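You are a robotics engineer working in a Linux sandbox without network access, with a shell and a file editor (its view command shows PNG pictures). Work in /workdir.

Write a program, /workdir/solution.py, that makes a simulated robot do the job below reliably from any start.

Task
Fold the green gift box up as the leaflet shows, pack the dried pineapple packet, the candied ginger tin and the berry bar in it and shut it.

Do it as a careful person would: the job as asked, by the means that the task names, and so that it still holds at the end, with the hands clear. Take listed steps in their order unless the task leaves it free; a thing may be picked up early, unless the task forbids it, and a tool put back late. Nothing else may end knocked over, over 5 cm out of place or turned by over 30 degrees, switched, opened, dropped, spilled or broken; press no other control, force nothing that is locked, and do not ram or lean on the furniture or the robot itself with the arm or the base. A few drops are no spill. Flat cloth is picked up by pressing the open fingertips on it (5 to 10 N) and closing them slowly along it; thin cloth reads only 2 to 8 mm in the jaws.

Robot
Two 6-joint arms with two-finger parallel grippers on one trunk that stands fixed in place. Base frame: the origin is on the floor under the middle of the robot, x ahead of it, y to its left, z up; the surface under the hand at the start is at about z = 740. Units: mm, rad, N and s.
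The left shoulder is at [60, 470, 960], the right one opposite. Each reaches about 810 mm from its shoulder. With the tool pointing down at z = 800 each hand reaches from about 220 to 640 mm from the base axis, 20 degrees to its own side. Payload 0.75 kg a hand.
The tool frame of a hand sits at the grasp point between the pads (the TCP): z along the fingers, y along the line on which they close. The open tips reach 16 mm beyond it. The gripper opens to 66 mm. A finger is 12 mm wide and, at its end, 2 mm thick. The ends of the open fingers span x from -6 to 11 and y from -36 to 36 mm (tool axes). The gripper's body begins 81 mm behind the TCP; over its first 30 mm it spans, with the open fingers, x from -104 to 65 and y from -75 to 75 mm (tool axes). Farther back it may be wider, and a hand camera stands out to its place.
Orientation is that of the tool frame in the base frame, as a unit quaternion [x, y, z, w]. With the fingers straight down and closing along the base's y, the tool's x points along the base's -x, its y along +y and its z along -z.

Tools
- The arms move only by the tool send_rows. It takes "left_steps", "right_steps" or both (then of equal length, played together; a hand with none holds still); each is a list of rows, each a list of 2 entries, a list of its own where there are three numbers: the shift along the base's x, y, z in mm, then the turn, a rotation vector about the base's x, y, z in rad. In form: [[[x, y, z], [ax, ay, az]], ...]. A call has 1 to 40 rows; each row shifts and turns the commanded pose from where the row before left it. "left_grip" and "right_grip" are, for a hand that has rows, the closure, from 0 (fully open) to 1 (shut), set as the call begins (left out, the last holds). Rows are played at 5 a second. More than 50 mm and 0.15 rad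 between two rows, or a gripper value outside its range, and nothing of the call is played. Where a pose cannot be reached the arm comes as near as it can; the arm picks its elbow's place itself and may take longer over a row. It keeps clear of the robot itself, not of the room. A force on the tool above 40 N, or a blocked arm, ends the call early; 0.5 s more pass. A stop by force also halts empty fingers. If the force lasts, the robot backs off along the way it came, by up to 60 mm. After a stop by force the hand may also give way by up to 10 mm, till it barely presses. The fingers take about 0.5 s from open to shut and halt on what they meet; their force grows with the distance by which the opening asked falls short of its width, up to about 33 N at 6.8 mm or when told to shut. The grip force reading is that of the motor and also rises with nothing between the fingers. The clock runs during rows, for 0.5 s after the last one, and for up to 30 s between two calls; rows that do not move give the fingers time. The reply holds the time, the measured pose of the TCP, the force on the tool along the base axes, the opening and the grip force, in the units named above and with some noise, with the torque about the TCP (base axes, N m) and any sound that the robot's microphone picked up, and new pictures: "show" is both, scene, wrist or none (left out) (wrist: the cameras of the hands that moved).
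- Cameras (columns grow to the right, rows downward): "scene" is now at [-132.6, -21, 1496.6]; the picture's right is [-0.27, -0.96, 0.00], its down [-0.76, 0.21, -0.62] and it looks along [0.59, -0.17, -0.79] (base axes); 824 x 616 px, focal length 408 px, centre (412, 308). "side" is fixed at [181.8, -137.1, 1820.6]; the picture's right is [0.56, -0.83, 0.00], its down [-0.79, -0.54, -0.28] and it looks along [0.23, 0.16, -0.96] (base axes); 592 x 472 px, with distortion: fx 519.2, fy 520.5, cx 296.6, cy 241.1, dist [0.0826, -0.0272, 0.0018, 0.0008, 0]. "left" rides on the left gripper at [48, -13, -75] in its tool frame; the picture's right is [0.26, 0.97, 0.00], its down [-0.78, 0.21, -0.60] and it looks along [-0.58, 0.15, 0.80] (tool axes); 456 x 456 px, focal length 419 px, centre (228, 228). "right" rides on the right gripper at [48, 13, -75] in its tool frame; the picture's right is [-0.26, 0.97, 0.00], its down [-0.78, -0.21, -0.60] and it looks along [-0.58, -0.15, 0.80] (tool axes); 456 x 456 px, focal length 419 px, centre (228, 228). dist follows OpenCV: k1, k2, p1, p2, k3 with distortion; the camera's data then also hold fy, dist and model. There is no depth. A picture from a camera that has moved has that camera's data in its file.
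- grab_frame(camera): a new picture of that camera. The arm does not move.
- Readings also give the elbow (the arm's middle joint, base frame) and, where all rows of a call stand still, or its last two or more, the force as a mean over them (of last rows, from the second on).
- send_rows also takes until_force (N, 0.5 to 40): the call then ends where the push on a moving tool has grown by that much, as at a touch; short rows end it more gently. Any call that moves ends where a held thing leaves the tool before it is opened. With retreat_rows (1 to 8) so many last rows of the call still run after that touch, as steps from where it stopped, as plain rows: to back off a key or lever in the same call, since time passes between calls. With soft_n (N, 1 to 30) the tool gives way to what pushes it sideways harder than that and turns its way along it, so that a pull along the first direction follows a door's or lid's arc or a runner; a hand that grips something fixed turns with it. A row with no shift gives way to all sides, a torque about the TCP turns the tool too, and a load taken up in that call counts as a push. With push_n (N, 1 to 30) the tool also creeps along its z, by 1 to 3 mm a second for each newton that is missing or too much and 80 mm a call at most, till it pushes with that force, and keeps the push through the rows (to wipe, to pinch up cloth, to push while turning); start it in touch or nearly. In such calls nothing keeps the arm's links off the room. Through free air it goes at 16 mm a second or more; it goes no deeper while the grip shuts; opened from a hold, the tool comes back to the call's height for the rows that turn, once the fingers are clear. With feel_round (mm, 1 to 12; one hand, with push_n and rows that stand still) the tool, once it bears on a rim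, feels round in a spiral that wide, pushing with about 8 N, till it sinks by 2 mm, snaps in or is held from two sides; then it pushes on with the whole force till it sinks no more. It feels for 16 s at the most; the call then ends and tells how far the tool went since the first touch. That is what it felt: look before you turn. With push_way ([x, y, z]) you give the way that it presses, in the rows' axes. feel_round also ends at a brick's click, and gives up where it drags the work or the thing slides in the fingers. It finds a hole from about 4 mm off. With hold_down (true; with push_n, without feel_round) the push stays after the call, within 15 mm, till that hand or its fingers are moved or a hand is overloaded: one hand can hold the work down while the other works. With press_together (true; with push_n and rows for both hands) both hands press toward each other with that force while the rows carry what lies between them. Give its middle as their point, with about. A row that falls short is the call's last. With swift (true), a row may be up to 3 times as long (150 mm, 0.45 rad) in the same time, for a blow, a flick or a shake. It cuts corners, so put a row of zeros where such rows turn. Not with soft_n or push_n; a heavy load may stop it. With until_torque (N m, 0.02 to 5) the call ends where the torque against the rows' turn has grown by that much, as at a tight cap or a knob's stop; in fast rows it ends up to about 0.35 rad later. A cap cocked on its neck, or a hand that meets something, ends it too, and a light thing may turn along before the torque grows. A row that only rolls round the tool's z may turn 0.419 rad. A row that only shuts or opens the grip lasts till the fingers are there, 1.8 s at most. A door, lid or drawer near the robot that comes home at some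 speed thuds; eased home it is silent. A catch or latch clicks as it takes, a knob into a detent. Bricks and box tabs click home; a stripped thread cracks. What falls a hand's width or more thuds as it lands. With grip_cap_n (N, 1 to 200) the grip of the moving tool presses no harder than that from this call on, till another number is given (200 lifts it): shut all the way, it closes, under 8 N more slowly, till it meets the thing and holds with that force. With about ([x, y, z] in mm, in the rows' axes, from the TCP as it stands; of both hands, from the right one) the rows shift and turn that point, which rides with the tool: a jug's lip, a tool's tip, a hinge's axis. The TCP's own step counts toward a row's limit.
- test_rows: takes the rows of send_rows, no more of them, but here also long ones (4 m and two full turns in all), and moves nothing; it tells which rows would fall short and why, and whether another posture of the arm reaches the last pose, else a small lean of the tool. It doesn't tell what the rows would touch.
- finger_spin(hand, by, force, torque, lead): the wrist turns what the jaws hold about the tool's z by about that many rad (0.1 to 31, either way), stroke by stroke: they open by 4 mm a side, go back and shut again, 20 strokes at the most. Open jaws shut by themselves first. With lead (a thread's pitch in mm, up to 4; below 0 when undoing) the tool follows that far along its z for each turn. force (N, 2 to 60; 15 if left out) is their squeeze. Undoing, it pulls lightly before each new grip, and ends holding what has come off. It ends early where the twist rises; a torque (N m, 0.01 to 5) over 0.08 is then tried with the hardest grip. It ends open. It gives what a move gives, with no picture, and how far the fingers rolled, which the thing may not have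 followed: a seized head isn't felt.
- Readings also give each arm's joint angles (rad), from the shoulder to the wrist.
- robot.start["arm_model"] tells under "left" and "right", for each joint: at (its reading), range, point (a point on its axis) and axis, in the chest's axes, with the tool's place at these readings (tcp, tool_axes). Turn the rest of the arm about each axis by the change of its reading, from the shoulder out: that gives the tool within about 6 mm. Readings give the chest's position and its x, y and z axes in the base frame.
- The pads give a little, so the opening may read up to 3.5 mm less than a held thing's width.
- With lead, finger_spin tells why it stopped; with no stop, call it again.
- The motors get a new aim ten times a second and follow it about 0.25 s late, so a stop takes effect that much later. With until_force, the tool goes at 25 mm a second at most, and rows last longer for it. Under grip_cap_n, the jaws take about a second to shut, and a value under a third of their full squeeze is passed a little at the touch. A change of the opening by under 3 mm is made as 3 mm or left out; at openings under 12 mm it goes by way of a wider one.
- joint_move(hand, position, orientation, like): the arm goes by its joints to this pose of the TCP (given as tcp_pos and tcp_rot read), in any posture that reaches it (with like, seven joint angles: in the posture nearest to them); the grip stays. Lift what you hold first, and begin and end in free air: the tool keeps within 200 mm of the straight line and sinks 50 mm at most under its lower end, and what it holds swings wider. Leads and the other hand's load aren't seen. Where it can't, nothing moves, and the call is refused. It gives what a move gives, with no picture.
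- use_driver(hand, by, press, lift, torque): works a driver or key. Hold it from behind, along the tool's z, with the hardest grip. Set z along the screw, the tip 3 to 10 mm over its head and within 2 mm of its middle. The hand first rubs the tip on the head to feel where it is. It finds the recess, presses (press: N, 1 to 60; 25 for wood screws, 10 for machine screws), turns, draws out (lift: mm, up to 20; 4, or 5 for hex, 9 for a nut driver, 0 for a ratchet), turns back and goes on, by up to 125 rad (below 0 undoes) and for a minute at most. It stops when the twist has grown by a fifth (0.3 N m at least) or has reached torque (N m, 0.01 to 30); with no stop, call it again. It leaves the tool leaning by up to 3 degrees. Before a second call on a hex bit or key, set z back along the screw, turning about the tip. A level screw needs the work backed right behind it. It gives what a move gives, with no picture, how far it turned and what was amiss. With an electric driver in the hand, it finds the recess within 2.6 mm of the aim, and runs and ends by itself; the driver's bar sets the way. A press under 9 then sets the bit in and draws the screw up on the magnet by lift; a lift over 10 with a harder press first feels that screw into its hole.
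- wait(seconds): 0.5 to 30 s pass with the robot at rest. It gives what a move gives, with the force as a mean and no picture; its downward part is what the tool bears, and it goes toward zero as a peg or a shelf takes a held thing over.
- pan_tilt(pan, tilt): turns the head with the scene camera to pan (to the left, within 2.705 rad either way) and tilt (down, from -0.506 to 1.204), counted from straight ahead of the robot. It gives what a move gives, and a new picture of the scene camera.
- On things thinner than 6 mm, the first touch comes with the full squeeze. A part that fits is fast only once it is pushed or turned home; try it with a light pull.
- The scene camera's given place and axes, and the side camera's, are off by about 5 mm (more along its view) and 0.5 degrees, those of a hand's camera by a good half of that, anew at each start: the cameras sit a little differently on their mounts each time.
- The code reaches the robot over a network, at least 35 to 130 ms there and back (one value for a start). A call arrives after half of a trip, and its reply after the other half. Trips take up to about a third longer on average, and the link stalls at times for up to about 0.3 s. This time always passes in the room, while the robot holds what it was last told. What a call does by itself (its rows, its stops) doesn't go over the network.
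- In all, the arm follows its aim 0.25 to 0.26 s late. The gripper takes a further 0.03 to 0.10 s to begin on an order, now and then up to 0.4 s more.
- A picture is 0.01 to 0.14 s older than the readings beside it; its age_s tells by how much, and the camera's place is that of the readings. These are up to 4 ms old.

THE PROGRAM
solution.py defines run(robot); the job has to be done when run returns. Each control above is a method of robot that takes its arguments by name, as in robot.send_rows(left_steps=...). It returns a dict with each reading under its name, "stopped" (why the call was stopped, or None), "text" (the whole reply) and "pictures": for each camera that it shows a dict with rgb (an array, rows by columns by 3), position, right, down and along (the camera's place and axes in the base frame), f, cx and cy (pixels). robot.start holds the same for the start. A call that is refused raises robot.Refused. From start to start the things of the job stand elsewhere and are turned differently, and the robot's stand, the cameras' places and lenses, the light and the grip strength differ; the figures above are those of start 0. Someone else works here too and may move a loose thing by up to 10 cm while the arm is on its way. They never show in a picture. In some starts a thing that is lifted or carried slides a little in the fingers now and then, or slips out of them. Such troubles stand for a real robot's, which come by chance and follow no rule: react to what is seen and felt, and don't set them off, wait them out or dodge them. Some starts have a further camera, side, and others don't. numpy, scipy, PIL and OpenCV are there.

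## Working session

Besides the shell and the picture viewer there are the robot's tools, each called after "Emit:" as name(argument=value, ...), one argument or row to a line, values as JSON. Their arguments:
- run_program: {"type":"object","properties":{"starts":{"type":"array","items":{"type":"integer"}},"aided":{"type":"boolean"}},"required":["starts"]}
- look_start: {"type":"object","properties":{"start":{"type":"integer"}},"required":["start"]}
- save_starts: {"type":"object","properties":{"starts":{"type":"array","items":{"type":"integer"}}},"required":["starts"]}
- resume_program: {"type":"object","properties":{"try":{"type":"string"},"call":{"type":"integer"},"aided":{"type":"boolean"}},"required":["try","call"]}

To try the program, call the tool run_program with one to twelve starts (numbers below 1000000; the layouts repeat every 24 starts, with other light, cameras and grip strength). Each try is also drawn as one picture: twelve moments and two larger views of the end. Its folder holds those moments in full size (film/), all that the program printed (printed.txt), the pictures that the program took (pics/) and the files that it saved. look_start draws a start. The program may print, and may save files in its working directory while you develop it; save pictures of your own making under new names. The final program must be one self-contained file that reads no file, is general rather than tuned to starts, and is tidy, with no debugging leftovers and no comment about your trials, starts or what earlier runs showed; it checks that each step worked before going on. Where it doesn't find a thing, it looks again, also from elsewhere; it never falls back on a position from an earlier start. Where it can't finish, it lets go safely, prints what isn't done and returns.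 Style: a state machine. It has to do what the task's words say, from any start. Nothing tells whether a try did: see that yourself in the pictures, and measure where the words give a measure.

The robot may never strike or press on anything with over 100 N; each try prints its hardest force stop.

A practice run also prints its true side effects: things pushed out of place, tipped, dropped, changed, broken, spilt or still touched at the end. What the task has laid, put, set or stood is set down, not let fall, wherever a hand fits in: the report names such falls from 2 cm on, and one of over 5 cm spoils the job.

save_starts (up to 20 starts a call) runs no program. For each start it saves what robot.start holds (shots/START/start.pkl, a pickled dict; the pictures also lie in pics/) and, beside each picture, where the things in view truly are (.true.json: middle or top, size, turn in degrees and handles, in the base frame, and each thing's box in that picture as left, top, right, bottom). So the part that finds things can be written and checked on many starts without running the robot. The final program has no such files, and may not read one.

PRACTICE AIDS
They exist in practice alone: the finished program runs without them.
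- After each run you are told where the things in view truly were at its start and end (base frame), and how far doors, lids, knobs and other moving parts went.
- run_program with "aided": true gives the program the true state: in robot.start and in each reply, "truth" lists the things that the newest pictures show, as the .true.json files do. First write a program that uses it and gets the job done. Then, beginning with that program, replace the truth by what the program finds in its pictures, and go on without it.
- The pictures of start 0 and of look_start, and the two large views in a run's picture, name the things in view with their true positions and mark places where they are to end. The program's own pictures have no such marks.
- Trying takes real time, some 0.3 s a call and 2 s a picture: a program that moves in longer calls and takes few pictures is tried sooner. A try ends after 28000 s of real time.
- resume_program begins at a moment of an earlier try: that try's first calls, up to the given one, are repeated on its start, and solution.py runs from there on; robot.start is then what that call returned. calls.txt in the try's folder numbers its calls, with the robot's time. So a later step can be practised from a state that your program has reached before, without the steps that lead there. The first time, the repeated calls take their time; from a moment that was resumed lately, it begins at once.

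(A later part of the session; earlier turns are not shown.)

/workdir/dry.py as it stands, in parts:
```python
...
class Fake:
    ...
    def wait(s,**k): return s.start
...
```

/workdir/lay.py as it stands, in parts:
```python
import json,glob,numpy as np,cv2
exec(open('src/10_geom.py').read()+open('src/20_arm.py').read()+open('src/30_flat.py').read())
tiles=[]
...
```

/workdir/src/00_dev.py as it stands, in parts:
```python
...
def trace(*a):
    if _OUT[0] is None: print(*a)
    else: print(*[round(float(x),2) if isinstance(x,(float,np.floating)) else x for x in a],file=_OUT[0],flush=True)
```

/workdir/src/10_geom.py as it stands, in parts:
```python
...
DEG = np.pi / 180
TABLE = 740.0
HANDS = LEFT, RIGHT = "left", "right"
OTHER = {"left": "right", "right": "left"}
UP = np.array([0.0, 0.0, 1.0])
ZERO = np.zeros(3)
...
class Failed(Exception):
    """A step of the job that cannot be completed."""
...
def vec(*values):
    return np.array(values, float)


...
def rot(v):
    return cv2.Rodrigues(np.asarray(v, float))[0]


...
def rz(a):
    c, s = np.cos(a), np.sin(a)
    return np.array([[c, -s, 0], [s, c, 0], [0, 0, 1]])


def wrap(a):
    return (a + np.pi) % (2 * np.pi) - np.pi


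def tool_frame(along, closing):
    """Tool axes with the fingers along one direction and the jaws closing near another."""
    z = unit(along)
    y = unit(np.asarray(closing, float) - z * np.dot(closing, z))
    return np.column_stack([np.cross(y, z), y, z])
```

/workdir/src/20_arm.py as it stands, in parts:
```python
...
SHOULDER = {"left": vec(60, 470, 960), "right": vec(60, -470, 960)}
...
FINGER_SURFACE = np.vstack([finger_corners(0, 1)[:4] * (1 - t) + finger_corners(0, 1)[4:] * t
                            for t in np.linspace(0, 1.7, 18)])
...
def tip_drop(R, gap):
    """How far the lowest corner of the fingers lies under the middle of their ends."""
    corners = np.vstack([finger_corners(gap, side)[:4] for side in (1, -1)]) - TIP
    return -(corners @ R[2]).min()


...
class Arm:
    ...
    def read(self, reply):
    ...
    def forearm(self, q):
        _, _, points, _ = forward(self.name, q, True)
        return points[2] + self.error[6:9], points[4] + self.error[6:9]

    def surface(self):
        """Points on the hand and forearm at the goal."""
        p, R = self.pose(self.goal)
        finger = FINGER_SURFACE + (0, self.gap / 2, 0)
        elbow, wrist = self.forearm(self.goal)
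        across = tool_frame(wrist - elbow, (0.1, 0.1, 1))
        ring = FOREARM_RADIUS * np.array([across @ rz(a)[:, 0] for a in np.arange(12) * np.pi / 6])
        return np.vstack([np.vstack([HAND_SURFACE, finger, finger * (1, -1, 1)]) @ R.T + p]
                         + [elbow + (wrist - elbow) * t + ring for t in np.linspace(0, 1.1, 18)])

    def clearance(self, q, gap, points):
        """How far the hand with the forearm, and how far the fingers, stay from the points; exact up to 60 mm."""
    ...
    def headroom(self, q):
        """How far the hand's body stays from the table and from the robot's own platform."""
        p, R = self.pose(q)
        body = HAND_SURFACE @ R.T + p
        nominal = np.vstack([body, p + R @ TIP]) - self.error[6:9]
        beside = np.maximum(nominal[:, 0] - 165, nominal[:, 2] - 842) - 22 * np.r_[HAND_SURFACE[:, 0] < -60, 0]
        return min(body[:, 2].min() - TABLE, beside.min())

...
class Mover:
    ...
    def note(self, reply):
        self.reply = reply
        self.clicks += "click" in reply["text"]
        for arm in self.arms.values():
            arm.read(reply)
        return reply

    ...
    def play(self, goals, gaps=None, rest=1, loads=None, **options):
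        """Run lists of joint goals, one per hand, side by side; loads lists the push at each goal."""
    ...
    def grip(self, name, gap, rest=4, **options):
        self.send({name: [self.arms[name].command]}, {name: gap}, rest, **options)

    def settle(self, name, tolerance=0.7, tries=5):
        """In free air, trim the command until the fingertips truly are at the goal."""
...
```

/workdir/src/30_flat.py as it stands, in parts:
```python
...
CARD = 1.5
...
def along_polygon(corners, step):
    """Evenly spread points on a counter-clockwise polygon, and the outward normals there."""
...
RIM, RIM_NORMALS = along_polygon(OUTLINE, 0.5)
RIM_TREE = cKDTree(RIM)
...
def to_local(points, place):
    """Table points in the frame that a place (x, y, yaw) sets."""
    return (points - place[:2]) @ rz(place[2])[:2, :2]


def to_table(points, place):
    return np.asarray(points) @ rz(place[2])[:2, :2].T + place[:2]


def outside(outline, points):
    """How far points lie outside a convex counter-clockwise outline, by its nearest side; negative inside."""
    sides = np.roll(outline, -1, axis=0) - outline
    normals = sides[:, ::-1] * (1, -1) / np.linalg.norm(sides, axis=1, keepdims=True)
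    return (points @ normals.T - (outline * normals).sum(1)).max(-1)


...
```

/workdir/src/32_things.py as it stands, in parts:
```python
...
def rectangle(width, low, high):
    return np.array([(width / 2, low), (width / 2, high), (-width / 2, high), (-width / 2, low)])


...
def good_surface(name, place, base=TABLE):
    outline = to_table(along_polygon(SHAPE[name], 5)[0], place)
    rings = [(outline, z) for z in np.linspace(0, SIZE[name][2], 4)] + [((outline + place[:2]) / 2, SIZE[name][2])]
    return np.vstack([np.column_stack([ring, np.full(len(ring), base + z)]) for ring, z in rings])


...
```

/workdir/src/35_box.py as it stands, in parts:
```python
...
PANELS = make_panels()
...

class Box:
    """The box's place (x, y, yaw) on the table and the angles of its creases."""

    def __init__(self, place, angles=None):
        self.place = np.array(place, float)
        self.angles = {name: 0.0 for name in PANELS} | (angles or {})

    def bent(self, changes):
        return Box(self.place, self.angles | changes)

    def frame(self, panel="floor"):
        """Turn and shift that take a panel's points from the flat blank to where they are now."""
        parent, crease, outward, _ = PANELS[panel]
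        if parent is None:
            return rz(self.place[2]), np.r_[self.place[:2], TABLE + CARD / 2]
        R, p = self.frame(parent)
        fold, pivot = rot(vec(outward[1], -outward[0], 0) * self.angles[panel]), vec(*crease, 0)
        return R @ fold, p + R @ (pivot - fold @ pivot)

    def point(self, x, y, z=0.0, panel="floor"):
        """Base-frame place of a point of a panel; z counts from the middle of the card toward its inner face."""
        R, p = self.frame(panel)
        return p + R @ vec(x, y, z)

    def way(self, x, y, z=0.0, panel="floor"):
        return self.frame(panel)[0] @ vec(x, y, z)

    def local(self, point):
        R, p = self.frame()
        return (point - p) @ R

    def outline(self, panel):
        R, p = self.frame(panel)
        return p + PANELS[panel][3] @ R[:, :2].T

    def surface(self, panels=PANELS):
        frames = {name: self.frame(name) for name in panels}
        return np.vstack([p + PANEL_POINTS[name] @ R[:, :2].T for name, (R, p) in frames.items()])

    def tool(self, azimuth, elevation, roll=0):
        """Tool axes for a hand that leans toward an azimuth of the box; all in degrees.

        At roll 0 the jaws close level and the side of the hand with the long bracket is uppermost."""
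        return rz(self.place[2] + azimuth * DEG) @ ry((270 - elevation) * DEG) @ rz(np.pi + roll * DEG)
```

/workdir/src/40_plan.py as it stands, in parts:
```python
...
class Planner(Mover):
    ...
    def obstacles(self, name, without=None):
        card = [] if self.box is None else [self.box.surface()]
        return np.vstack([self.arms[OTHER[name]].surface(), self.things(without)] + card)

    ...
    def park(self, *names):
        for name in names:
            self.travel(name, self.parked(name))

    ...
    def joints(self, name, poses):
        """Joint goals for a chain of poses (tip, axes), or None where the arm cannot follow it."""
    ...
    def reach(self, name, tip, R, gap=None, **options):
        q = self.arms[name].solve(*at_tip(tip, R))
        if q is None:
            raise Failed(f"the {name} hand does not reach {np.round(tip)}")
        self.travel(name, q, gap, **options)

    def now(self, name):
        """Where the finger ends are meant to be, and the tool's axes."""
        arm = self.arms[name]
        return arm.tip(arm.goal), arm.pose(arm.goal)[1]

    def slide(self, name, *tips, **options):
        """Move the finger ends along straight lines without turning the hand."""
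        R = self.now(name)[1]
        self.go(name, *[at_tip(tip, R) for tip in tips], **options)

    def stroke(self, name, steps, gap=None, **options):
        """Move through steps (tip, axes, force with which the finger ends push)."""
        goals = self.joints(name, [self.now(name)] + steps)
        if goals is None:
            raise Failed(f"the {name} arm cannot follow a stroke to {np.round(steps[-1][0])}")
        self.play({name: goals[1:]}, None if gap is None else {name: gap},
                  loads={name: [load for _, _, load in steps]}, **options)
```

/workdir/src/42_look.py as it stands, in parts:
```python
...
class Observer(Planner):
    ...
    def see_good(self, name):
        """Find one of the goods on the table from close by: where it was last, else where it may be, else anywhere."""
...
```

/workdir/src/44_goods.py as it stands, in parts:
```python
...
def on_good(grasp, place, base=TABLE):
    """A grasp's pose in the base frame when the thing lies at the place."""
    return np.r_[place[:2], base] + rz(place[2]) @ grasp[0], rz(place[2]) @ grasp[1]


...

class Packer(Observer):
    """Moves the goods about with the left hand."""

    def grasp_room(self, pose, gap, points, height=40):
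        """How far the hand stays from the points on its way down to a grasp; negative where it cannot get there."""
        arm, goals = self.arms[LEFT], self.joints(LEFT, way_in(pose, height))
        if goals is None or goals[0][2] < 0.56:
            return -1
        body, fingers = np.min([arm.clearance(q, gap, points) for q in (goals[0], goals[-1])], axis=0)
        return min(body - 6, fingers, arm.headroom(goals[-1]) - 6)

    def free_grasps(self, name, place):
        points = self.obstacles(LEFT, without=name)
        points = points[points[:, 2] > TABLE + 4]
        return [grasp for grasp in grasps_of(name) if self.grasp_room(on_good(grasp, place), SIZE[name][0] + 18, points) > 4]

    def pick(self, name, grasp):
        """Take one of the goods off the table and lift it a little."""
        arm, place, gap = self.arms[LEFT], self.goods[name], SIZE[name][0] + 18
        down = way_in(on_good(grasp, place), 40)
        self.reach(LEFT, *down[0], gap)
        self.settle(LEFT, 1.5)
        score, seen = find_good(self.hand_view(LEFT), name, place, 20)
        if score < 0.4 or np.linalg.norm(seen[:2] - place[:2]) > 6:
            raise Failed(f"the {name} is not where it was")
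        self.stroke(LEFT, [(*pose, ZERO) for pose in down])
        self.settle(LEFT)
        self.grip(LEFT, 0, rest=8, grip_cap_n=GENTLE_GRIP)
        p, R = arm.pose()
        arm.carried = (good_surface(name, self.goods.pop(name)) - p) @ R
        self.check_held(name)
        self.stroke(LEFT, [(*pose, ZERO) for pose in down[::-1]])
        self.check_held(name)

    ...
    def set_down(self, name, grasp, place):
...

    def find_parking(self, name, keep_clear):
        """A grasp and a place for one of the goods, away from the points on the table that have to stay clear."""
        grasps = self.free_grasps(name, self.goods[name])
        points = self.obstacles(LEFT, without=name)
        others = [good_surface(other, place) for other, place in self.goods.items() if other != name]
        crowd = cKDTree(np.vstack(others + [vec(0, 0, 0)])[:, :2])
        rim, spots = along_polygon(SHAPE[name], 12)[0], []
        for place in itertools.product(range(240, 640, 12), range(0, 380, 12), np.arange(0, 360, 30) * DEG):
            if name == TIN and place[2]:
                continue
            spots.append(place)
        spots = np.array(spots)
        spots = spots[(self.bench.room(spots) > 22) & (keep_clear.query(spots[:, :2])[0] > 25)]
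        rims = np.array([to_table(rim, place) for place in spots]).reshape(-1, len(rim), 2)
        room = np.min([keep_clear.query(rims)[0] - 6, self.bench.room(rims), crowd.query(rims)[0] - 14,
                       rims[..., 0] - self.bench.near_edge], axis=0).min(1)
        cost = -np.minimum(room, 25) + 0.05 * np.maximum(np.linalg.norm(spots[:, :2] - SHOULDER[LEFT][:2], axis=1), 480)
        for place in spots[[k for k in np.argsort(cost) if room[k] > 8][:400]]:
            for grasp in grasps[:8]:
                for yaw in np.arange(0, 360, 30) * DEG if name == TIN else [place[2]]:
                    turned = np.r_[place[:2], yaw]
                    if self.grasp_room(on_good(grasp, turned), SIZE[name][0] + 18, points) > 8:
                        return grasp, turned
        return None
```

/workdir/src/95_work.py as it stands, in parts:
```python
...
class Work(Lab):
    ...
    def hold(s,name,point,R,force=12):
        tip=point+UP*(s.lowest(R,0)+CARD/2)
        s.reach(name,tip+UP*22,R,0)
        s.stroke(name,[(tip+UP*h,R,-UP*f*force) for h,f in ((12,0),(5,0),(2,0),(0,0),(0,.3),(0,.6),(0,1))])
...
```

```bash
cd /workdir; python3 - <<'E'
s=open('src/35_box.py').read()
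a=s.index('class Box:');b=s.index('    def point(')
s=s[:a]+'''class Box:
    """The box's place (x, y, yaw) on the table and the angles of its creases in degrees."""

    def __init__(self, place, angles=None, pivot=None):
        self.place = np.array(place, float)
        self.angles = {name: 0.0 for name in PANELS} | (angles or {})
        self.pivot = pivot  # the panel that lies on the table if the floor does not
        self.frames = {}

    def bent(self, changes, pivot=None):
        return Box(self.place, self.angles | changes, pivot)

    def moved(self, place):
        return Box(place, self.angles)

    def bending(self, *keys, step=7):
        """The shapes on the way from this one through keys of crease angles."""
        shapes = [self]
        for key in keys:
            last = shapes[-1]
            count = 1 + int(max(abs(angle - last.angles[name]) for name, angle in key.items()) / step)
            shapes += [last.bent({name: last.angles[name] + (angle - last.angles[name]) * t for name, angle in key.items()},
                                 self.pivot) for t in np.arange(1, count + 1) / count]
        return shapes

    def sliding(self, place):
        """The box at places on the way to another one."""
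        change = np.r_[place[:2] - self.place[:2], wrap(place[2] - self.place[2])]
        count = 2 + int(max(np.linalg.norm(change[:2]) / 8, abs(change[2]) / 0.06))
        return [self.moved(self.place + change * t) for t in np.linspace(0, 1, count)]

    def frame(self, panel="floor"):
        """Turn and shift that take a panel's points from the flat blank to where they are now."""
        if panel not in self.frames:
            if panel == "floor":
                R, p = rz(self.place[2]), np.r_[self.place[:2], TABLE + CARD / 2]
                hinged, angle = self.pivot or "floor", -self.angles[self.pivot or "floor"]
            else:
                (R, p), hinged, angle = self.frame(PANELS[panel][0]), panel, self.angles[panel]
            _, crease, outward, _ = PANELS[hinged]
            fold, pivot = rot(vec(outward[1], -outward[0], 0) * angle * DEG), vec(*crease, 0)
            self.frames[panel] = R @ fold, p + R @ (pivot - fold @ pivot)
        return self.frames[panel]

'''+s[b:]
s=s.replace('''    def tool(self''','''    def raised(self):
        """Points on the card that stands off the table."""
        points = self.surface()
        return points[points[:, 2] > TABLE + 6]

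    def pinch(self, panel, x, y, axis, depth, flip):
        """Pose (tip, axes) of jaws on a panel: the fingers point along the axis, and end this deep beyond (x, y)."""
        R = tool_frame(self.way(*axis, 0, panel), flip * self.way(0, 0, 1, panel))
        return self.point(x, y, 0, panel) + R[:, 2] * depth, R

    def tool(self''')
open('src/35_box.py','w').write(s)
s=open('src/20_arm.py').read()
s=s.replace('''    def surface(self):
        """Points on the hand and forearm at the goal."""
        p, R = self.pose(self.goal)
        finger = FINGER_SURFACE + (0, self.gap / 2, 0)
        elbow, wrist = self.forearm(self.goal)''','''    def surface(self, q=None, gap=None):
        """Points on the hand and forearm at q, or else at the goal."""
        q = self.goal if q is None else q
        p, R = self.pose(q)
        finger = FINGER_SURFACE + (0, (self.gap if gap is None else gap) / 2, 0)
        elbow, wrist = self.forearm(q)''')
open('src/20_arm.py','w').write(s)
s=open('src/10_geom.py').read()
s=s.replace('OTHER = {"left": "right", "right": "left"}','OTHER = {LEFT: RIGHT, RIGHT: LEFT}\nSIGN = {LEFT: -1, RIGHT: 1}  # of the box\'s x on that side')
open('src/10_geom.py','w').write(s)
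E
cat > src/43_touch.py <<'E'


# ---------------------------------------------------------------- touching the card

SLIDING_FRICTION = 0.3


def unloaded(poses):
    return [(tip, R, ZERO) for tip, R in poses]


def backed(pose, length):
    """The pose drawn back along the fingers."""
    return pose[0] - pose[1][:, 2] * length, pose[1]


class Toucher(Observer):
    """Holds down, drags and pinches."""

    def swept(self, name, poses, gap):
        """Points on a hand on its way through the poses."""
        goals = self.joints(name, poses)
        if goals is None:
            raise Failed(f"the {name} arm cannot follow a stroke to {np.round(poses[-1][0])}")
        return np.vstack([self.arms[name].surface(q, gap) for q in goals[::1 + len(goals) // 6] + goals[-1:]])

    def pressing_poses(self, name, paths, points, hands=np.zeros((0, 3))):
        """Poses in which the shut fingertips follow one of the paths, as steep and as far from everything as can be."""
        arm, best = self.arms[name], (0, None)
        for rank, path in enumerate(paths):
            home = np.arctan2(*(SHOULDER[name] - path[0])[1::-1]) / DEG
            for elevation, aside, roll in itertools.product((82, 70, 60, 51, 43), range(-75, 76, 15), (0, 90, -90)):
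                cost = 0.25 * (90 - elevation) + 0.03 * abs(aside) + 3 * rank
                if 50 - cost < best[0]:
                    continue
                R = Box((0, 0, 0)).tool(home + aside, elevation, roll)
                poses = [(point + UP * tip_drop(R, 0), R) for point in path]
                goals = self.joints(name, [(poses[0][0] + 22 * UP, R)] + poses + [(poses[-1][0] + 22 * UP, R)])
                if goals is None:
                    continue
                room = 25
                for q in goals[1:-1][::1 + len(path) // 4] + goals[-2:-1]:
                    room = min(room, *arm.clearance(q, 0, points), min(arm.clearance(q, 0, hands)) - 14,
                               arm.headroom(q), (q[2] - 0.5) * 120, (q[4] - 0.15) * 120, (2.9 - abs(q[5])) * 60)
                if room > 4 and 2 * room - cost + 20 > best[0] + 20 or room > 4 and best[1] is None:
                    best = 2 * room - cost, poses
        return best[1]

    def press_on(self, name, pose, force):
        tip, R = pose
        self.reach(name, tip + 22 * UP, R, 0)
        self.confirm_box()
        self.stroke(name, [(tip + UP * height, R, -UP * force * share)
                           for height, share in ((12, 0), (5, 0), (2, 0), (0, 0), (0, 0.3), (0, 0.6), (0, 1))])

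    def hold_down(self, name, spots, force, shapes, hands):
        """Press the card on the table at one of the spots, clear of the shapes it takes and of the other hand's way."""
        points = np.vstack([shape.raised() for shape in shapes[::1 + len(shapes) // 10] + shapes[-1:]] + [self.things()])
        poses = self.pressing_poses(name, [[self.box.point(x, y, CARD / 2)] for x, y in spots], points, hands)
        if poses is None:
            raise Failed(f"the {name} hand finds no room to hold the card down")
        self.press_on(name, poses[0], force)

    def lift_off(self, name, height=22):
        """End a push and raise the fingertips."""
        tip, R = self.now(name)
        sideways = self.arms[name].load * (1, 1, 0)
        self.stroke(name, [(tip, R, sideways), (tip + UP * height / 2, R, sideways), (tip + UP * height, R, ZERO)])

    def drag(self, poses, force):
        """Press with one or both hands and take what is under the fingertips along their poses."""
        goals, loads = {}, {}
        for name, own in poses.items():
            self.press_on(name, own[0], force)
            ways = np.gradient([tip for tip, _ in own], axis=0)
            ways /= np.linalg.norm(ways, axis=1, keepdims=True) + 0.2
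            goals[name], loads[name] = self.joints(name, own), list(force * (SLIDING_FRICTION * ways - UP))
        self.play(goals, loads=loads, rest=2)
        for name in poses:
            trace("drag", name, self.arms[name].tip() - self.now(name)[0], self.arms[name].force)
        for name, own in poses.items():
            tip, R = np.r_[self.arms[name].tip()[:2], own[-1][0][2]], own[-1][1]
            self.stroke(name, [(tip, R, -UP * force), (tip, R, ZERO), (tip + 10 * UP, R, ZERO), (tip + 22 * UP, R, ZERO)])

    def take(self, name, pose, approach, thickness=CARD, gap=24):
        """Come along the fingers to the pose and shut the jaws on the card there."""
        self.reach(name, *backed(pose, approach), gap)
        self.confirm_box()
        self.slide(name, pose[0], step=8)
        self.settle(name)
        self.grip(name, 0)
        trace("  take", name, self.arms[name].gap)
        if not max(0.35, thickness - 3.5) < self.arms[name].gap < thickness + 3:
            raise Failed(f"the {name} jaws missed the card")

    def leave(self, name, back=34, gap=22):
        """Open the jaws and draw them back."""
        self.stroke(name, unloaded([self.now(name)]))
        self.grip(name, gap)
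        self.slide(name, backed(self.now(name), back)[0])

    def best_pinch(self, name, panel, pinches, shapes, hands=np.zeros((0, 3))):
        """The pinch with which a hand follows a panel through the shapes with the most room."""
        arm, things, best = self.arms[name], self.things(), (0, None)
        for pinch in pinches:
            poses = [shape.pinch(panel, *pinch) for shape in shapes]
            goals = self.joints(name, [backed(poses[0], 30)] + poses + [backed(poses[-1], 34)])
            if goals is None:
                continue
            room = 40
            for q, shape in list(zip(goals, shapes[:1] + shapes + shapes[-1:]))[::2]:
                room = min(room, min(arm.clearance(q, 10, hands)) - 12, min(arm.clearance(q, 10, things)),
                           arm.clearance(q, 10, shape.surface())[0], arm.headroom(q) + 10,
                           (q[2] - 0.5) * 100, (q[4] - 0.2) * 150)
            if room > best[0]:
                best = room, pinch
        trace("  pinch", name, panel, best)
        if best[1] is None:
            raise Failed(f"the {name} hand finds no way to take the {panel}")
        return best[1]

    def follow(self, name, panel, pinch, shapes, load=ZERO):
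        """Take a pinched panel through the shapes."""
        self.stroke(name, [(*shape.pinch(panel, *pinch), load) for shape in shapes])
        self.box = shapes[-1]

    def dwell(self, seconds=5):
        """Give a crease time to set."""
        self.note(self.robot.wait(seconds=seconds))
E
python3 - <<'E'
s=open('/workdir/src/43_touch.py').read()
s=s.replace("arm, best = self.arms[name], (0, None)\n        for rank","arm, best = self.arms[name], (-99, None)\n        for rank")
s=s.replace("if room > 4 and 2 * room - cost + 20 > best[0] + 20 or room > 4 and best[1] is None:","if room > 4 and 2 * room - cost > best[0]:")
open('/workdir/src/43_touch.py','w').write(s)
s=open('/workdir/src/44_goods.py').read()
s=s.replace("class Packer(Observer)","class Packer(Toucher)")
s=s.replace("[(*pose, ZERO) for pose in down[::-1]]","unloaded(down[::-1])").replace("[(*pose, ZERO) for pose in down]","unloaded(down)")
a=s.index("    def find_parking")
s=s[:a]+'''    def table_room(self, name, places):
        """How far one of the goods would lie, at each of the places, from the other things and the table's edge."""
        rims = np.array([to_table(along_polygon(SHAPE[name], 12)[0], place) for place in places])
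        room = np.minimum(self.bench.room(rims), rims[..., 0] - self.bench.near_edge + 4)
        for other, place in self.goods.items():
            if other != name:
                room = np.minimum(room, outside(SHAPE[other], to_local(rims, place)))
        return rims, room.min(1)

    def find_parking(self, name, grasps, keep_clear):
        """A grasp and a place for one of the goods, away from the points on the table that have to stay clear."""
        points = self.obstacles(LEFT, without=name)
        places = np.array(list(itertools.product(range(236, 660, 10), range(0, 380, 10), np.arange(0, 360, 30) * DEG)))
        places = places[(self.bench.room(places) > 22) & (keep_clear.query(places[:, :2])[0] > 28)]
        if not len(places):
            return None
        rims, room = self.table_room(name, places)
        room = np.minimum(room + 4, keep_clear.query(rims)[0].min(1))
        cost = 0.04 * np.maximum(np.linalg.norm(places[:, :2] - SHOULDER[LEFT][:2], axis=1), 480) - np.minimum(room, 30)
        for place in places[[k for k in np.argsort(cost) if room[k] > 12][:1500]]:
            for grasp in grasps[:6]:
                if self.grasp_room(on_good(grasp, place), SIZE[name][0] + 18, points) > 8:
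                    return grasp, place
        return None

    def draw_nearer(self, name):
        """Drag one of the goods with a fingertip to where the jaws can take it."""
        place = self.goods[name]
        card = cKDTree(self.box.surface()[:, :2])
        for overlap, length, heading in itertools.product((0, 1), (35, 60, 90, 130), range(60, 301, 20)):
            places = place + np.outer(np.linspace(0, length, 2 + length // 8), np.r_[rz(heading * DEG)[:2, 0], 0])
            rims, room = self.table_room(name, places)
            room = room if overlap else np.minimum(room, card.query(rims)[0].min(1) - 3)
            if room.min() < min(room[0] - 2, 10) or len(self.free_grasps(name, places[-1], 10)) < 2:
                continue
            path = [np.r_[place[:2], TABLE + SIZE[name][2]] for place in places]
            poses = self.pressing_poses(LEFT, [path], self.obstacles(LEFT, without=name))
            if poses is not None:
                self.drag({LEFT: poses}, 4.5)
                self.goods[name] = places[-1]
                return
        raise Failed(f"the {name} is out of reach")
'''
s=s.replace("def free_grasps(self, name, place):","def free_grasps(self, name, place, margin=4):").replace("SIZE[name][0] + 18, points) > 4]","SIZE[name][0] + 18, points) > margin]")
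open('/workdir/src/44_goods.py','w').write(s)
E
cat > src/46_align.py <<'E'


# ---------------------------------------------------------------- bringing the blank to the work place

MIDDLE = vec(0, 50)  # of the flat blank, in the box's frame
BLANK_POINTS = Box((0, 0, 0)).surface()[:, :2]
CORE_POINTS = BLANK_POINTS[RIM_TREE.query(BLANK_POINTS)[0] > 16]
FACING = -90 * DEG   # the yaw at which the box's front faces the robot


def with_middle(x, y, yaw):
    """The place at which the blank has its middle at (x, y)."""
    return np.r_[vec(x, y) - rz(yaw)[:2, :2] @ MIDDLE, yaw]


def between(a, b):
    """Places from one to another, each given as the blank's middle and its yaw."""
    count = 2 + int(max(np.linalg.norm((b - a)[:2]) / 9, abs(b - a)[2] / 0.06))
    return [with_middle(*(a + (b - a) * t)) for t in np.linspace(0, 1, count)]


class Aligner(Packer):
    """Clears the work place and drags the flat blank there."""

    def stage(self, name):
        """Where the box is to stand for a stage of the work, so that both arms reach it."""
        shift = np.mean([arm.error[6:8] for arm in self.arms.values()], axis=0)
        if name == "flat":
            return np.r_[max(386 + shift[0], self.bench.near_edge + 92), -85 + shift[1], FACING]
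        if name == "walls":
            for y in range(-20, -46, -5):
                place = np.r_[shift + (378, y), FACING]
                if self.bench.room(to_table(rectangle(378, -46, 46), place)).min() > 25:
                    break
            return place
        return np.r_[shift + (368, 38), FACING]

    def route(self):
        """Legs, each a list of places, on which the blank meets the fewest things on its way to the work place."""
        goal = self.stage("flat")
        start = np.r_[to_table(MIDDLE, self.box.place), self.box.place[2]]
        end = np.r_[to_table(MIDDLE, goal), start[2] + wrap(goal[2] - start[2])]
        best = np.inf, None
        for x, y in [start[:2], end[:2]] + list(itertools.product(range(385, 480, 15), range(-200, -70, 20))):
            first, second = vec(x, y, start[2]), vec(x, y, end[2])
            for keys in ([start, first, end], [start, first, second, end]) if y > -215 else []:
                legs = [between(a, b) for a, b in zip(keys, keys[1:]) if abs((b - a) / (6, 6, 2 * DEG)).max() > 1]
                legs = legs or [between(start, end)]
                rims = np.array([to_table(RIM[::24], place) for leg in legs for place in leg])
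                room = np.minimum(self.bench.room(rims), rims[..., 0] - 170).min(1)
                cost = 15 * np.maximum(min(20, room[0] + 2) - room, 0).mean() + 40 * len(legs) + 2 * len(rims)
                for name, place in self.goods.items():
                    cost += 12 * np.clip(22 - outside(SHAPE[name], to_local(rims, place)).min(), 0, 22)
                cost += 0.4 * max(0, y + 130) * min(1, abs(end[2] - start[2])) * bool(self.in_the_way(legs[-1][-1:]))
                if cost < best[0]:
                    best = cost, legs
        return best[1]

    def keep_clear(self, places):
        """The table's points that the blank passes over, and those that the half-folded box will need."""
        upright = Box(self.stage("walls"), {"front": 90, "back": 85, "lid": -85})
        low = upright.surface()
        low = low[low[:, 2] < TABLE + 30, :2]
        return cKDTree(np.vstack([low] + [to_table(BLANK_POINTS, place) for place in places[::2] + places[-1:]]))

    def in_the_way(self, places):
        clear = self.keep_clear(places)
        return [name for name, place in self.goods.items() if clear.query(good_surface(name, place)[:, :2])[0].min() < 7]

    def make_room(self, names, places):
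        """Put one of the goods that lie in the way aside."""
        clear = self.keep_clear(places)
        for name in sorted(names, key=lambda name: not self.free_grasps(name, self.goods[name])):
            grasps = self.free_grasps(name, self.see_good(name))
            if not grasps:
                return self.draw_nearer(name)
            found = self.find_parking(name, grasps, clear)
            if found:
                trace("park", name, self.goods[name], found[1])
                self.pick(name, found[0])
                return self.set_down(name, *found)
        raise Failed("there is no room to put the goods aside")

    def drag_blank(self, leg):
        """Drag the blank along as much of a leg as the hands can follow; only both hands can turn it."""
        turning = abs(leg[-1][2] - leg[0][2]) > 1.5 * DEG
        for count in sorted({min(len(leg), n) for n in (20 if turning else 30, 13, 8, 4)}, reverse=True):
            places, poses, hands = leg[:count], {}, np.zeros((0, 3))
            tracks = np.array([to_table(CORE_POINTS, place) for place in places])
            offset = to_local(tracks[count // 2], np.r_[to_table(MIDDLE, places[count // 2]), 0])
            for name in HANDS if turning else [RIGHT]:
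                paths = []
                for wish in ((-20, 135), (-50, 100)) if name == LEFT else ((0, -110 * turning), (-50, -70)):
                    distance = np.linalg.norm(offset - wish, axis=1) + 1000 * (tracks[..., 0].min(0) < self.bench.near_edge + 15)
                    paths.append([np.r_[point, TABLE + CARD] for point in tracks[:, np.argmin(distance)]])
                poses[name] = self.pressing_poses(name, paths, self.things(), hands)
                if poses[name] is None:
                    break
                hands = self.swept(name, poses[name], 0)
            else:
                self.drag(poses, 12)
                self.box = Box(places[-1])
                return self.park(*poses)
        raise Failed("the hands cannot drag the flat box")
E
cat > src/47_fold.py <<'E'


# ---------------------------------------------------------------- folding the tray

WING = "right wing"
WING_PINCH = (110, 132, (-1, 0), 14, 1)


class Folder(Aligner):
    """The steps that turn the flat blank into an open tray."""

    def hold_lid(self, shapes, hands):
        self.hold_down(LEFT, [(-45, 150), (-55, 125), (-60, 80)], 14, shapes, hands)

    def scoop_wing(self, push=8.0, gap=30):
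        """Lift the lid's wing off the table: one finger presses against its edge and takes it up by friction."""
        box, R = self.box.bent({WING: 0}), self.box.tool(0, 75, 90)
        inward = box.way(-1, 0)
        beside = R[:, 1] * np.sign(R[:, 1] @ inward) * gap / 2
        edge = box.point(119.2, 160, 0, WING)
        tip = np.r_[(edge + beside)[:2], TABLE + tip_drop(R, gap)]
        start = tip - 3 * inward
        self.hold_lid([self.box], self.swept(RIGHT, [(start, R), (start + box.way(-60, 0, 45), R)], gap))
        self.reach(RIGHT, start + 22 * UP, R, gap)
        self.slide(RIGHT, start + 3 * UP)
        self.settle(RIGHT)
        self.stroke(RIGHT, [(start, R, -UP * force) for force in (0, 2, 4)])
        tip[2] = self.arms[RIGHT].tip()[2]
        steps = [(tip, R, inward * push * t - (4 + 3 * t) * UP) for t in np.linspace(0, 1, 5)]
        steps += [(tip, R, inward * push - force * UP) for force in (5, 3, 1.5)]
        for angle in (0, 3, 7, 12, 18, 26, 34, 42, 50, 58, 66):
            shape = box.bent({WING: angle})
            load = inward * np.interp(angle, (12, 30, 60), (push, 5, 2)) + min(angle / 4, 2.5) * shape.way(0, 0, 1, WING)
            steps.append((shape.point(119.2, 160, 0, WING) + tip - edge, R, load))
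        self.stroke(RIGHT, steps)
        self.stroke(RIGHT, unloaded([(steps[-1][0] + 5 * UP, R), (steps[-1][0] + 22 * UP - 15 * inward, R)]))
        self.lift_off(LEFT)
        self.box = box.bent({WING: 30})

    def sweep(self, panel, x, y, R, face, upto, hold):
        """Fold a flap that already stands off the table, pushing its free edge (x, y) with the side of the fingers.

        At the angle face the flap lies along that side; from there on the fingertips push behind it."""
        def pose(angle, off=0.0):
            flap = self.box.bent({panel: max(angle, face)})
            edge = self.box.bent({panel: angle}).point(x, y, 0, panel)
            tip = edge - flap.way(*(12 * vec(*PANELS[panel][2])), 2.5 + off, panel)
            return np.r_[tip[:2], max(tip[2], TABLE + 3.5 + tip_drop(R, 0))], R

        def push(angle):
            return np.interp(angle, (upto - 20, upto), (2, 4)) * self.box.bent({panel: max(angle, face - 30)}).way(0, 0, 1, panel)

        first = self.box.angles[panel]
        angles = np.linspace(first, upto, 2 + int(abs(upto - first) / 9))
        hold(self.box.bending({panel: upto}), self.swept(RIGHT, [pose(angle) for angle in angles], 0))
        self.reach(RIGHT, *pose(first, 7), 0)
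        self.stroke(RIGHT, [(*pose(first), ZERO)] + [(*pose(angle), push(angle)) for angle in angles])
        self.dwell()
        self.stroke(RIGHT, unloaded([pose(angle, 3) for angle in np.linspace(upto, upto / 2, 7)[1:]] + [pose(upto / 2, 14)]))
        self.lift_off(LEFT)
        self.box = self.box.bent({panel: 0.57 * upto})

    def raise_wing(self):
        self.sweep(WING, 119.2, 160, self.box.tool(0, 60, 90), 84, 112, self.hold_lid)

    def crease_front(self):
        """Hold the front wall down and lift all the rest by the wing, so that the wall stands off the table afterwards."""
        start = self.box.bent({"front": 0}, "front")
        up = start.bending({"front": 56, "lid": -39}, step=4)
        self.hold_down(LEFT, [(-25, -80), (-50, -80), (-50, -70)], 10, up,
                       self.swept(RIGHT, [shape.pinch(WING, *WING_PINCH) for shape in up], 10))
        self.take(RIGHT, self.box.pinch(WING, *WING_PINCH), 28)
        self.follow(RIGHT, WING, WING_PINCH, up, 1.5 * UP)
        self.dwell(3)
        self.lift_off(LEFT, 12)
        self.slide(LEFT, self.now(LEFT)[0] + start.way(-20, -50, 50))
        self.follow(RIGHT, WING, WING_PINCH, up[-1].bending({"front": 0, "lid": 0, "back": 21}, step=4))
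        self.leave(RIGHT)
        self.box = self.box.bent({"front": 30, "back": 12})

    def raise_back(self):
        """Fold the back wall in by the wing; the lid bends back and stays level, out of the way."""
        up = self.box.bending({"back": 75, "lid": -60}, {"back": 165, "lid": -150}, step=10)
        down = up[-1].bending({"back": 95, "lid": -75}, step=15)
        self.hold_down(LEFT, [(-25, -10), (-50, -20), (-65, -25)], 14, up,
                       self.swept(RIGHT, [shape.pinch(WING, *WING_PINCH) for shape in up], 10))
        self.take(RIGHT, self.box.pinch(WING, *WING_PINCH), 28)
        self.stroke(RIGHT, [(*shape.pinch(WING, *WING_PINCH), 3 * shape.way(0, 0, 1, "back")) for shape in up])
        self.dwell(12)
        self.follow(RIGHT, WING, WING_PINCH, down)
        self.leave(RIGHT)
        self.lift_off(LEFT)
        self.box = self.box.bent({"back": 80, "lid": -80})

    def raise_front(self):
        self.sweep("front", 45, -101, self.box.tool(-90, 65, 0), 97, 155,
                   lambda shapes, hands: self.hold_down(LEFT, [(-30, 22), (-55, 22), (-110, 20)], 10, shapes, hands))

    def shift_by_front(self):
        """Slide the box by its front wall to where both hands can work on its sides."""
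        shapes = self.box.sliding(self.stage("walls"))
        pinch = self.best_pinch(RIGHT, "front", [(x, -101, (a, 1), 16, flip) for x in (35, 55) for a in (0, -0.25)
                                                 for flip in (1, -1)], shapes)
        self.take(RIGHT, self.box.pinch("front", *pinch), 28)
        self.follow(RIGHT, "front", pinch, shapes)
        self.settle(RIGHT)
        self.leave(RIGHT)

    def fold_ear(self, name, wall):
        """Pinch an ear from above and twist it round its crease, well past square."""
        panel, g, end = f"{name} {wall} ear", SIGN[name], 1 if wall == "back" else -1
        upright = self.box.bent({wall: 90})
        inward = upright.bending({panel: 152})
        back = inward[-1].bending({panel: 94}, step=9)
        pinch = self.best_pinch(name, panel, [(118 * g, 90 * end, (-a * g, -end), 12, flip)
                                              for a in (0.17, 0.05) for flip in (1, -1)], inward + back)
        self.hold_down(OTHER[name], [(-160 * g, 0), (-115 * g, 0)], 10, [self.box],
                       self.swept(name, [shape.pinch(panel, *pinch) for shape in inward], 24))
        self.take(name, self.box.pinch(panel, *pinch), 28)
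        angle = self.box.angles[wall]
        self.follow(name, panel, pinch, inward, -UP)
        self.dwell()
        self.follow(name, panel, pinch, back, -UP)
        self.leave(name)
        self.lift_off(OTHER[name])
        self.box = self.box.bent({wall: angle, panel: 90})

    def crease_side(self, name):
        """Roll the box over on its side wall, so that the wall stands off the table afterwards."""
        g, outer = SIGN[name], name + " outer"
        up = self.box.bent({outer: 0}, outer).bending({outer: 50}, step=6)
        down = up[::-1] + up[0].bending({"front": 93}, step=2)
        pinch = self.best_pinch(name, "front", [(x * g, -101, (a * g, 1), 20, flip) for x in (35, 50) for a in (0.27, 0.1)
                                                for flip in (1, -1)], up + down)
        self.take(name, self.box.pinch("front", *pinch), 32)
        self.follow(name, "front", pinch, up, -2 * UP)
        self.dwell(3)
        self.follow(name, "front", pinch, down, -2 * UP)
        self.leave(name)
        self.box = self.box.bent({outer: 24})

    def astride(self, name, x, z, lean, gap):
        """Pose of jaws across a side wall, the outer finger's end at (x, z), the hand leaning outward."""
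        g = SIGN[name]
        R = rot(self.box.way(1, 0) * np.interp(lean, (7, 25), (20, 4)) * DEG) @ self.box.tool(90 - 90 * g, 90 - lean, 90 * g)
        return self.box.point(g * x, 0, z) + R[:, 1] * np.sign(R[:, 1] @ self.box.way(g, 0)) * gap / 2, R

    def roll_wall(self, name, gap=32):
        """Push a side wall up and roll its inner wall over the ears, ending astride of both."""
        g, outer, top, inner = SIGN[name], name + " outer", name + " top", name + " inner"

        def behind(angle, off=0):
            z = max(20, 104 * np.sin(angle * DEG) - np.interp(angle, (20, 90), (12, 27)))
            return self.astride(name, 85.2 + 104 * np.cos(angle * DEG) + off, z, np.interp(angle, (20, 90), (32, 25)), gap)

        first = self.box.angles[outer]
        self.reach(name, *behind(first, 8), gap)
        self.stroke(name, [(*behind(angle), self.box.way(-1.5 * g, 0)) for angle in np.linspace(first, 90, 10)])
        steps = []
        for shape in self.box.bent({outer: 90, top: 0, inner: 0}).bending({top: 45, inner: 45}, step=8)[1:]:
            x, _, z = self.box.local(shape.point(g * 162, 0, -1, inner))
            steps.append((*self.astride(name, abs(x), z, 25, gap), 3 * shape.way(0, 0, 1, inner)))
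        self.stroke(name, steps)
        self.stroke(name, [(*self.astride(name, 59 - 3 * t, 52 - 24 * t, 25 - 18 * t, gap), -3 * UP) for t in np.linspace(0, 1, 6)])
        self.box = self.box.bent({outer: 90, top: 80, inner: 70})

    def squeeze_wall(self, name, steps):
        """Narrow the jaws on a rolled wall by steps (gap, height, lean), the outer finger staying where it is."""
        for gap, z, lean in steps:
            for _ in range(3):
                try:
                    self.stroke(name, [(*self.astride(name, 86.5 - gap, z, lean, gap), -2 * UP)], gap, rest=2)
                    break
                except Stopped:
                    continue

    def fold_side(self, name):
        """Fold a side wall over its ears until it hangs inside; the other hand steadies the box."""
        other, g = OTHER[name], SIGN[name]
        first, ear = not self.locked(other), other + " back ear"
        pinch = -108 * g, 96, (-0.15 * g, -1), 16, -g

        def lean_back(*angles):
            self.follow(other, ear, pinch, [self.box.bent({"back": angle, ear: 90}) for angle in angles], -4 * UP)

        if first:
            self.take(other, self.box.pinch(ear, *pinch), 28)
            lean_back(81, 81)
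        else:
            self.hold_wall(other, 20, 0)
        self.roll_wall(name)
        if first:
            self.squeeze_wall(name, ((25, 24, 4), (18, 23, 3), (12, 23, 3), (8, 23, 3)))
            lean_back(86, 91, 91)
        else:
            self.leave(other, 50)
            self.park(other)
            self.squeeze_wall(name, ((25, 22, 0), (18, 20, -6), (12, 20, -6), (8, 21, -6), (8, 22, 0)))
        self.grip(name, 0, rest=6, grip_cap_n=11)
        self.stroke(name, [(*self.astride(name, 79.5, z, 3 * first, 7), -force * UP)
                           for z, force in ((22, 6), (21, 12), (18, 14), (15, 14), (12, 14))], rest=3)
        self.stroke(name, unloaded([(self.arms[name].tip(), self.now(name)[1])]))
        self.grip(name, 24, grip_cap_n=200)
        self.slide(name, backed(self.now(name), 55)[0])
        if first:
            self.leave(other, 50)
        self.box = self.box.bent({name + " top": 88, name + " inner": 92})

    def press_side(self, name):
        """Press on a folded side wall until its tabs click into the floor."""
        g = SIGN[name]
        R = rot(self.box.way(1, 0) * 10 * DEG) @ self.box.tool(90 - 90 * g, 90, 0)
        tip = self.box.point(g * 82, 0, 51.5)
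        self.reach(name, tip + 15 * UP, R, 0)
        self.confirm_box()
        self.settle(name)
        self.stroke(name, [(tip, R, -UP * force) for force in (0, 4, 8, 12, 14)], rest=3)
        self.lift_off(name)

    def locked(self, name):
        return name in self.clicked

    def on_wall(self, box, name, lean, y):
        g = SIGN[name]
        return box.point(g * 82.6, y, 31), rot(box.way(1, 0) * lean * DEG) @ box.tool(90 - 90 * g, 90, 90 * g)

    def hold_wall(self, name, lean, y):
        """Pinch a finished side wall from above, the hand leaning toward the robot."""
        pose = self.on_wall(self.box, name, lean, y)
        self.take(name, pose, 38, 6.5)
        self.stroke(name, [(*pose, -4 * UP)])

    def shift_by_wall(self):
        shapes = self.box.sliding(self.stage("lid"))
        name = next((name for name in HANDS if self.joints(name, [self.on_wall(box, name, 20, -5) for box in shapes])), LEFT)
        self.hold_wall(name, 20, -5)
        self.stroke(name, unloaded(self.on_wall(shape, name, 20, -5) for shape in shapes))
        self.box = shapes[-1]
        self.settle(name)
        self.leave(name, 45)
E
```

```text
(no output)
```

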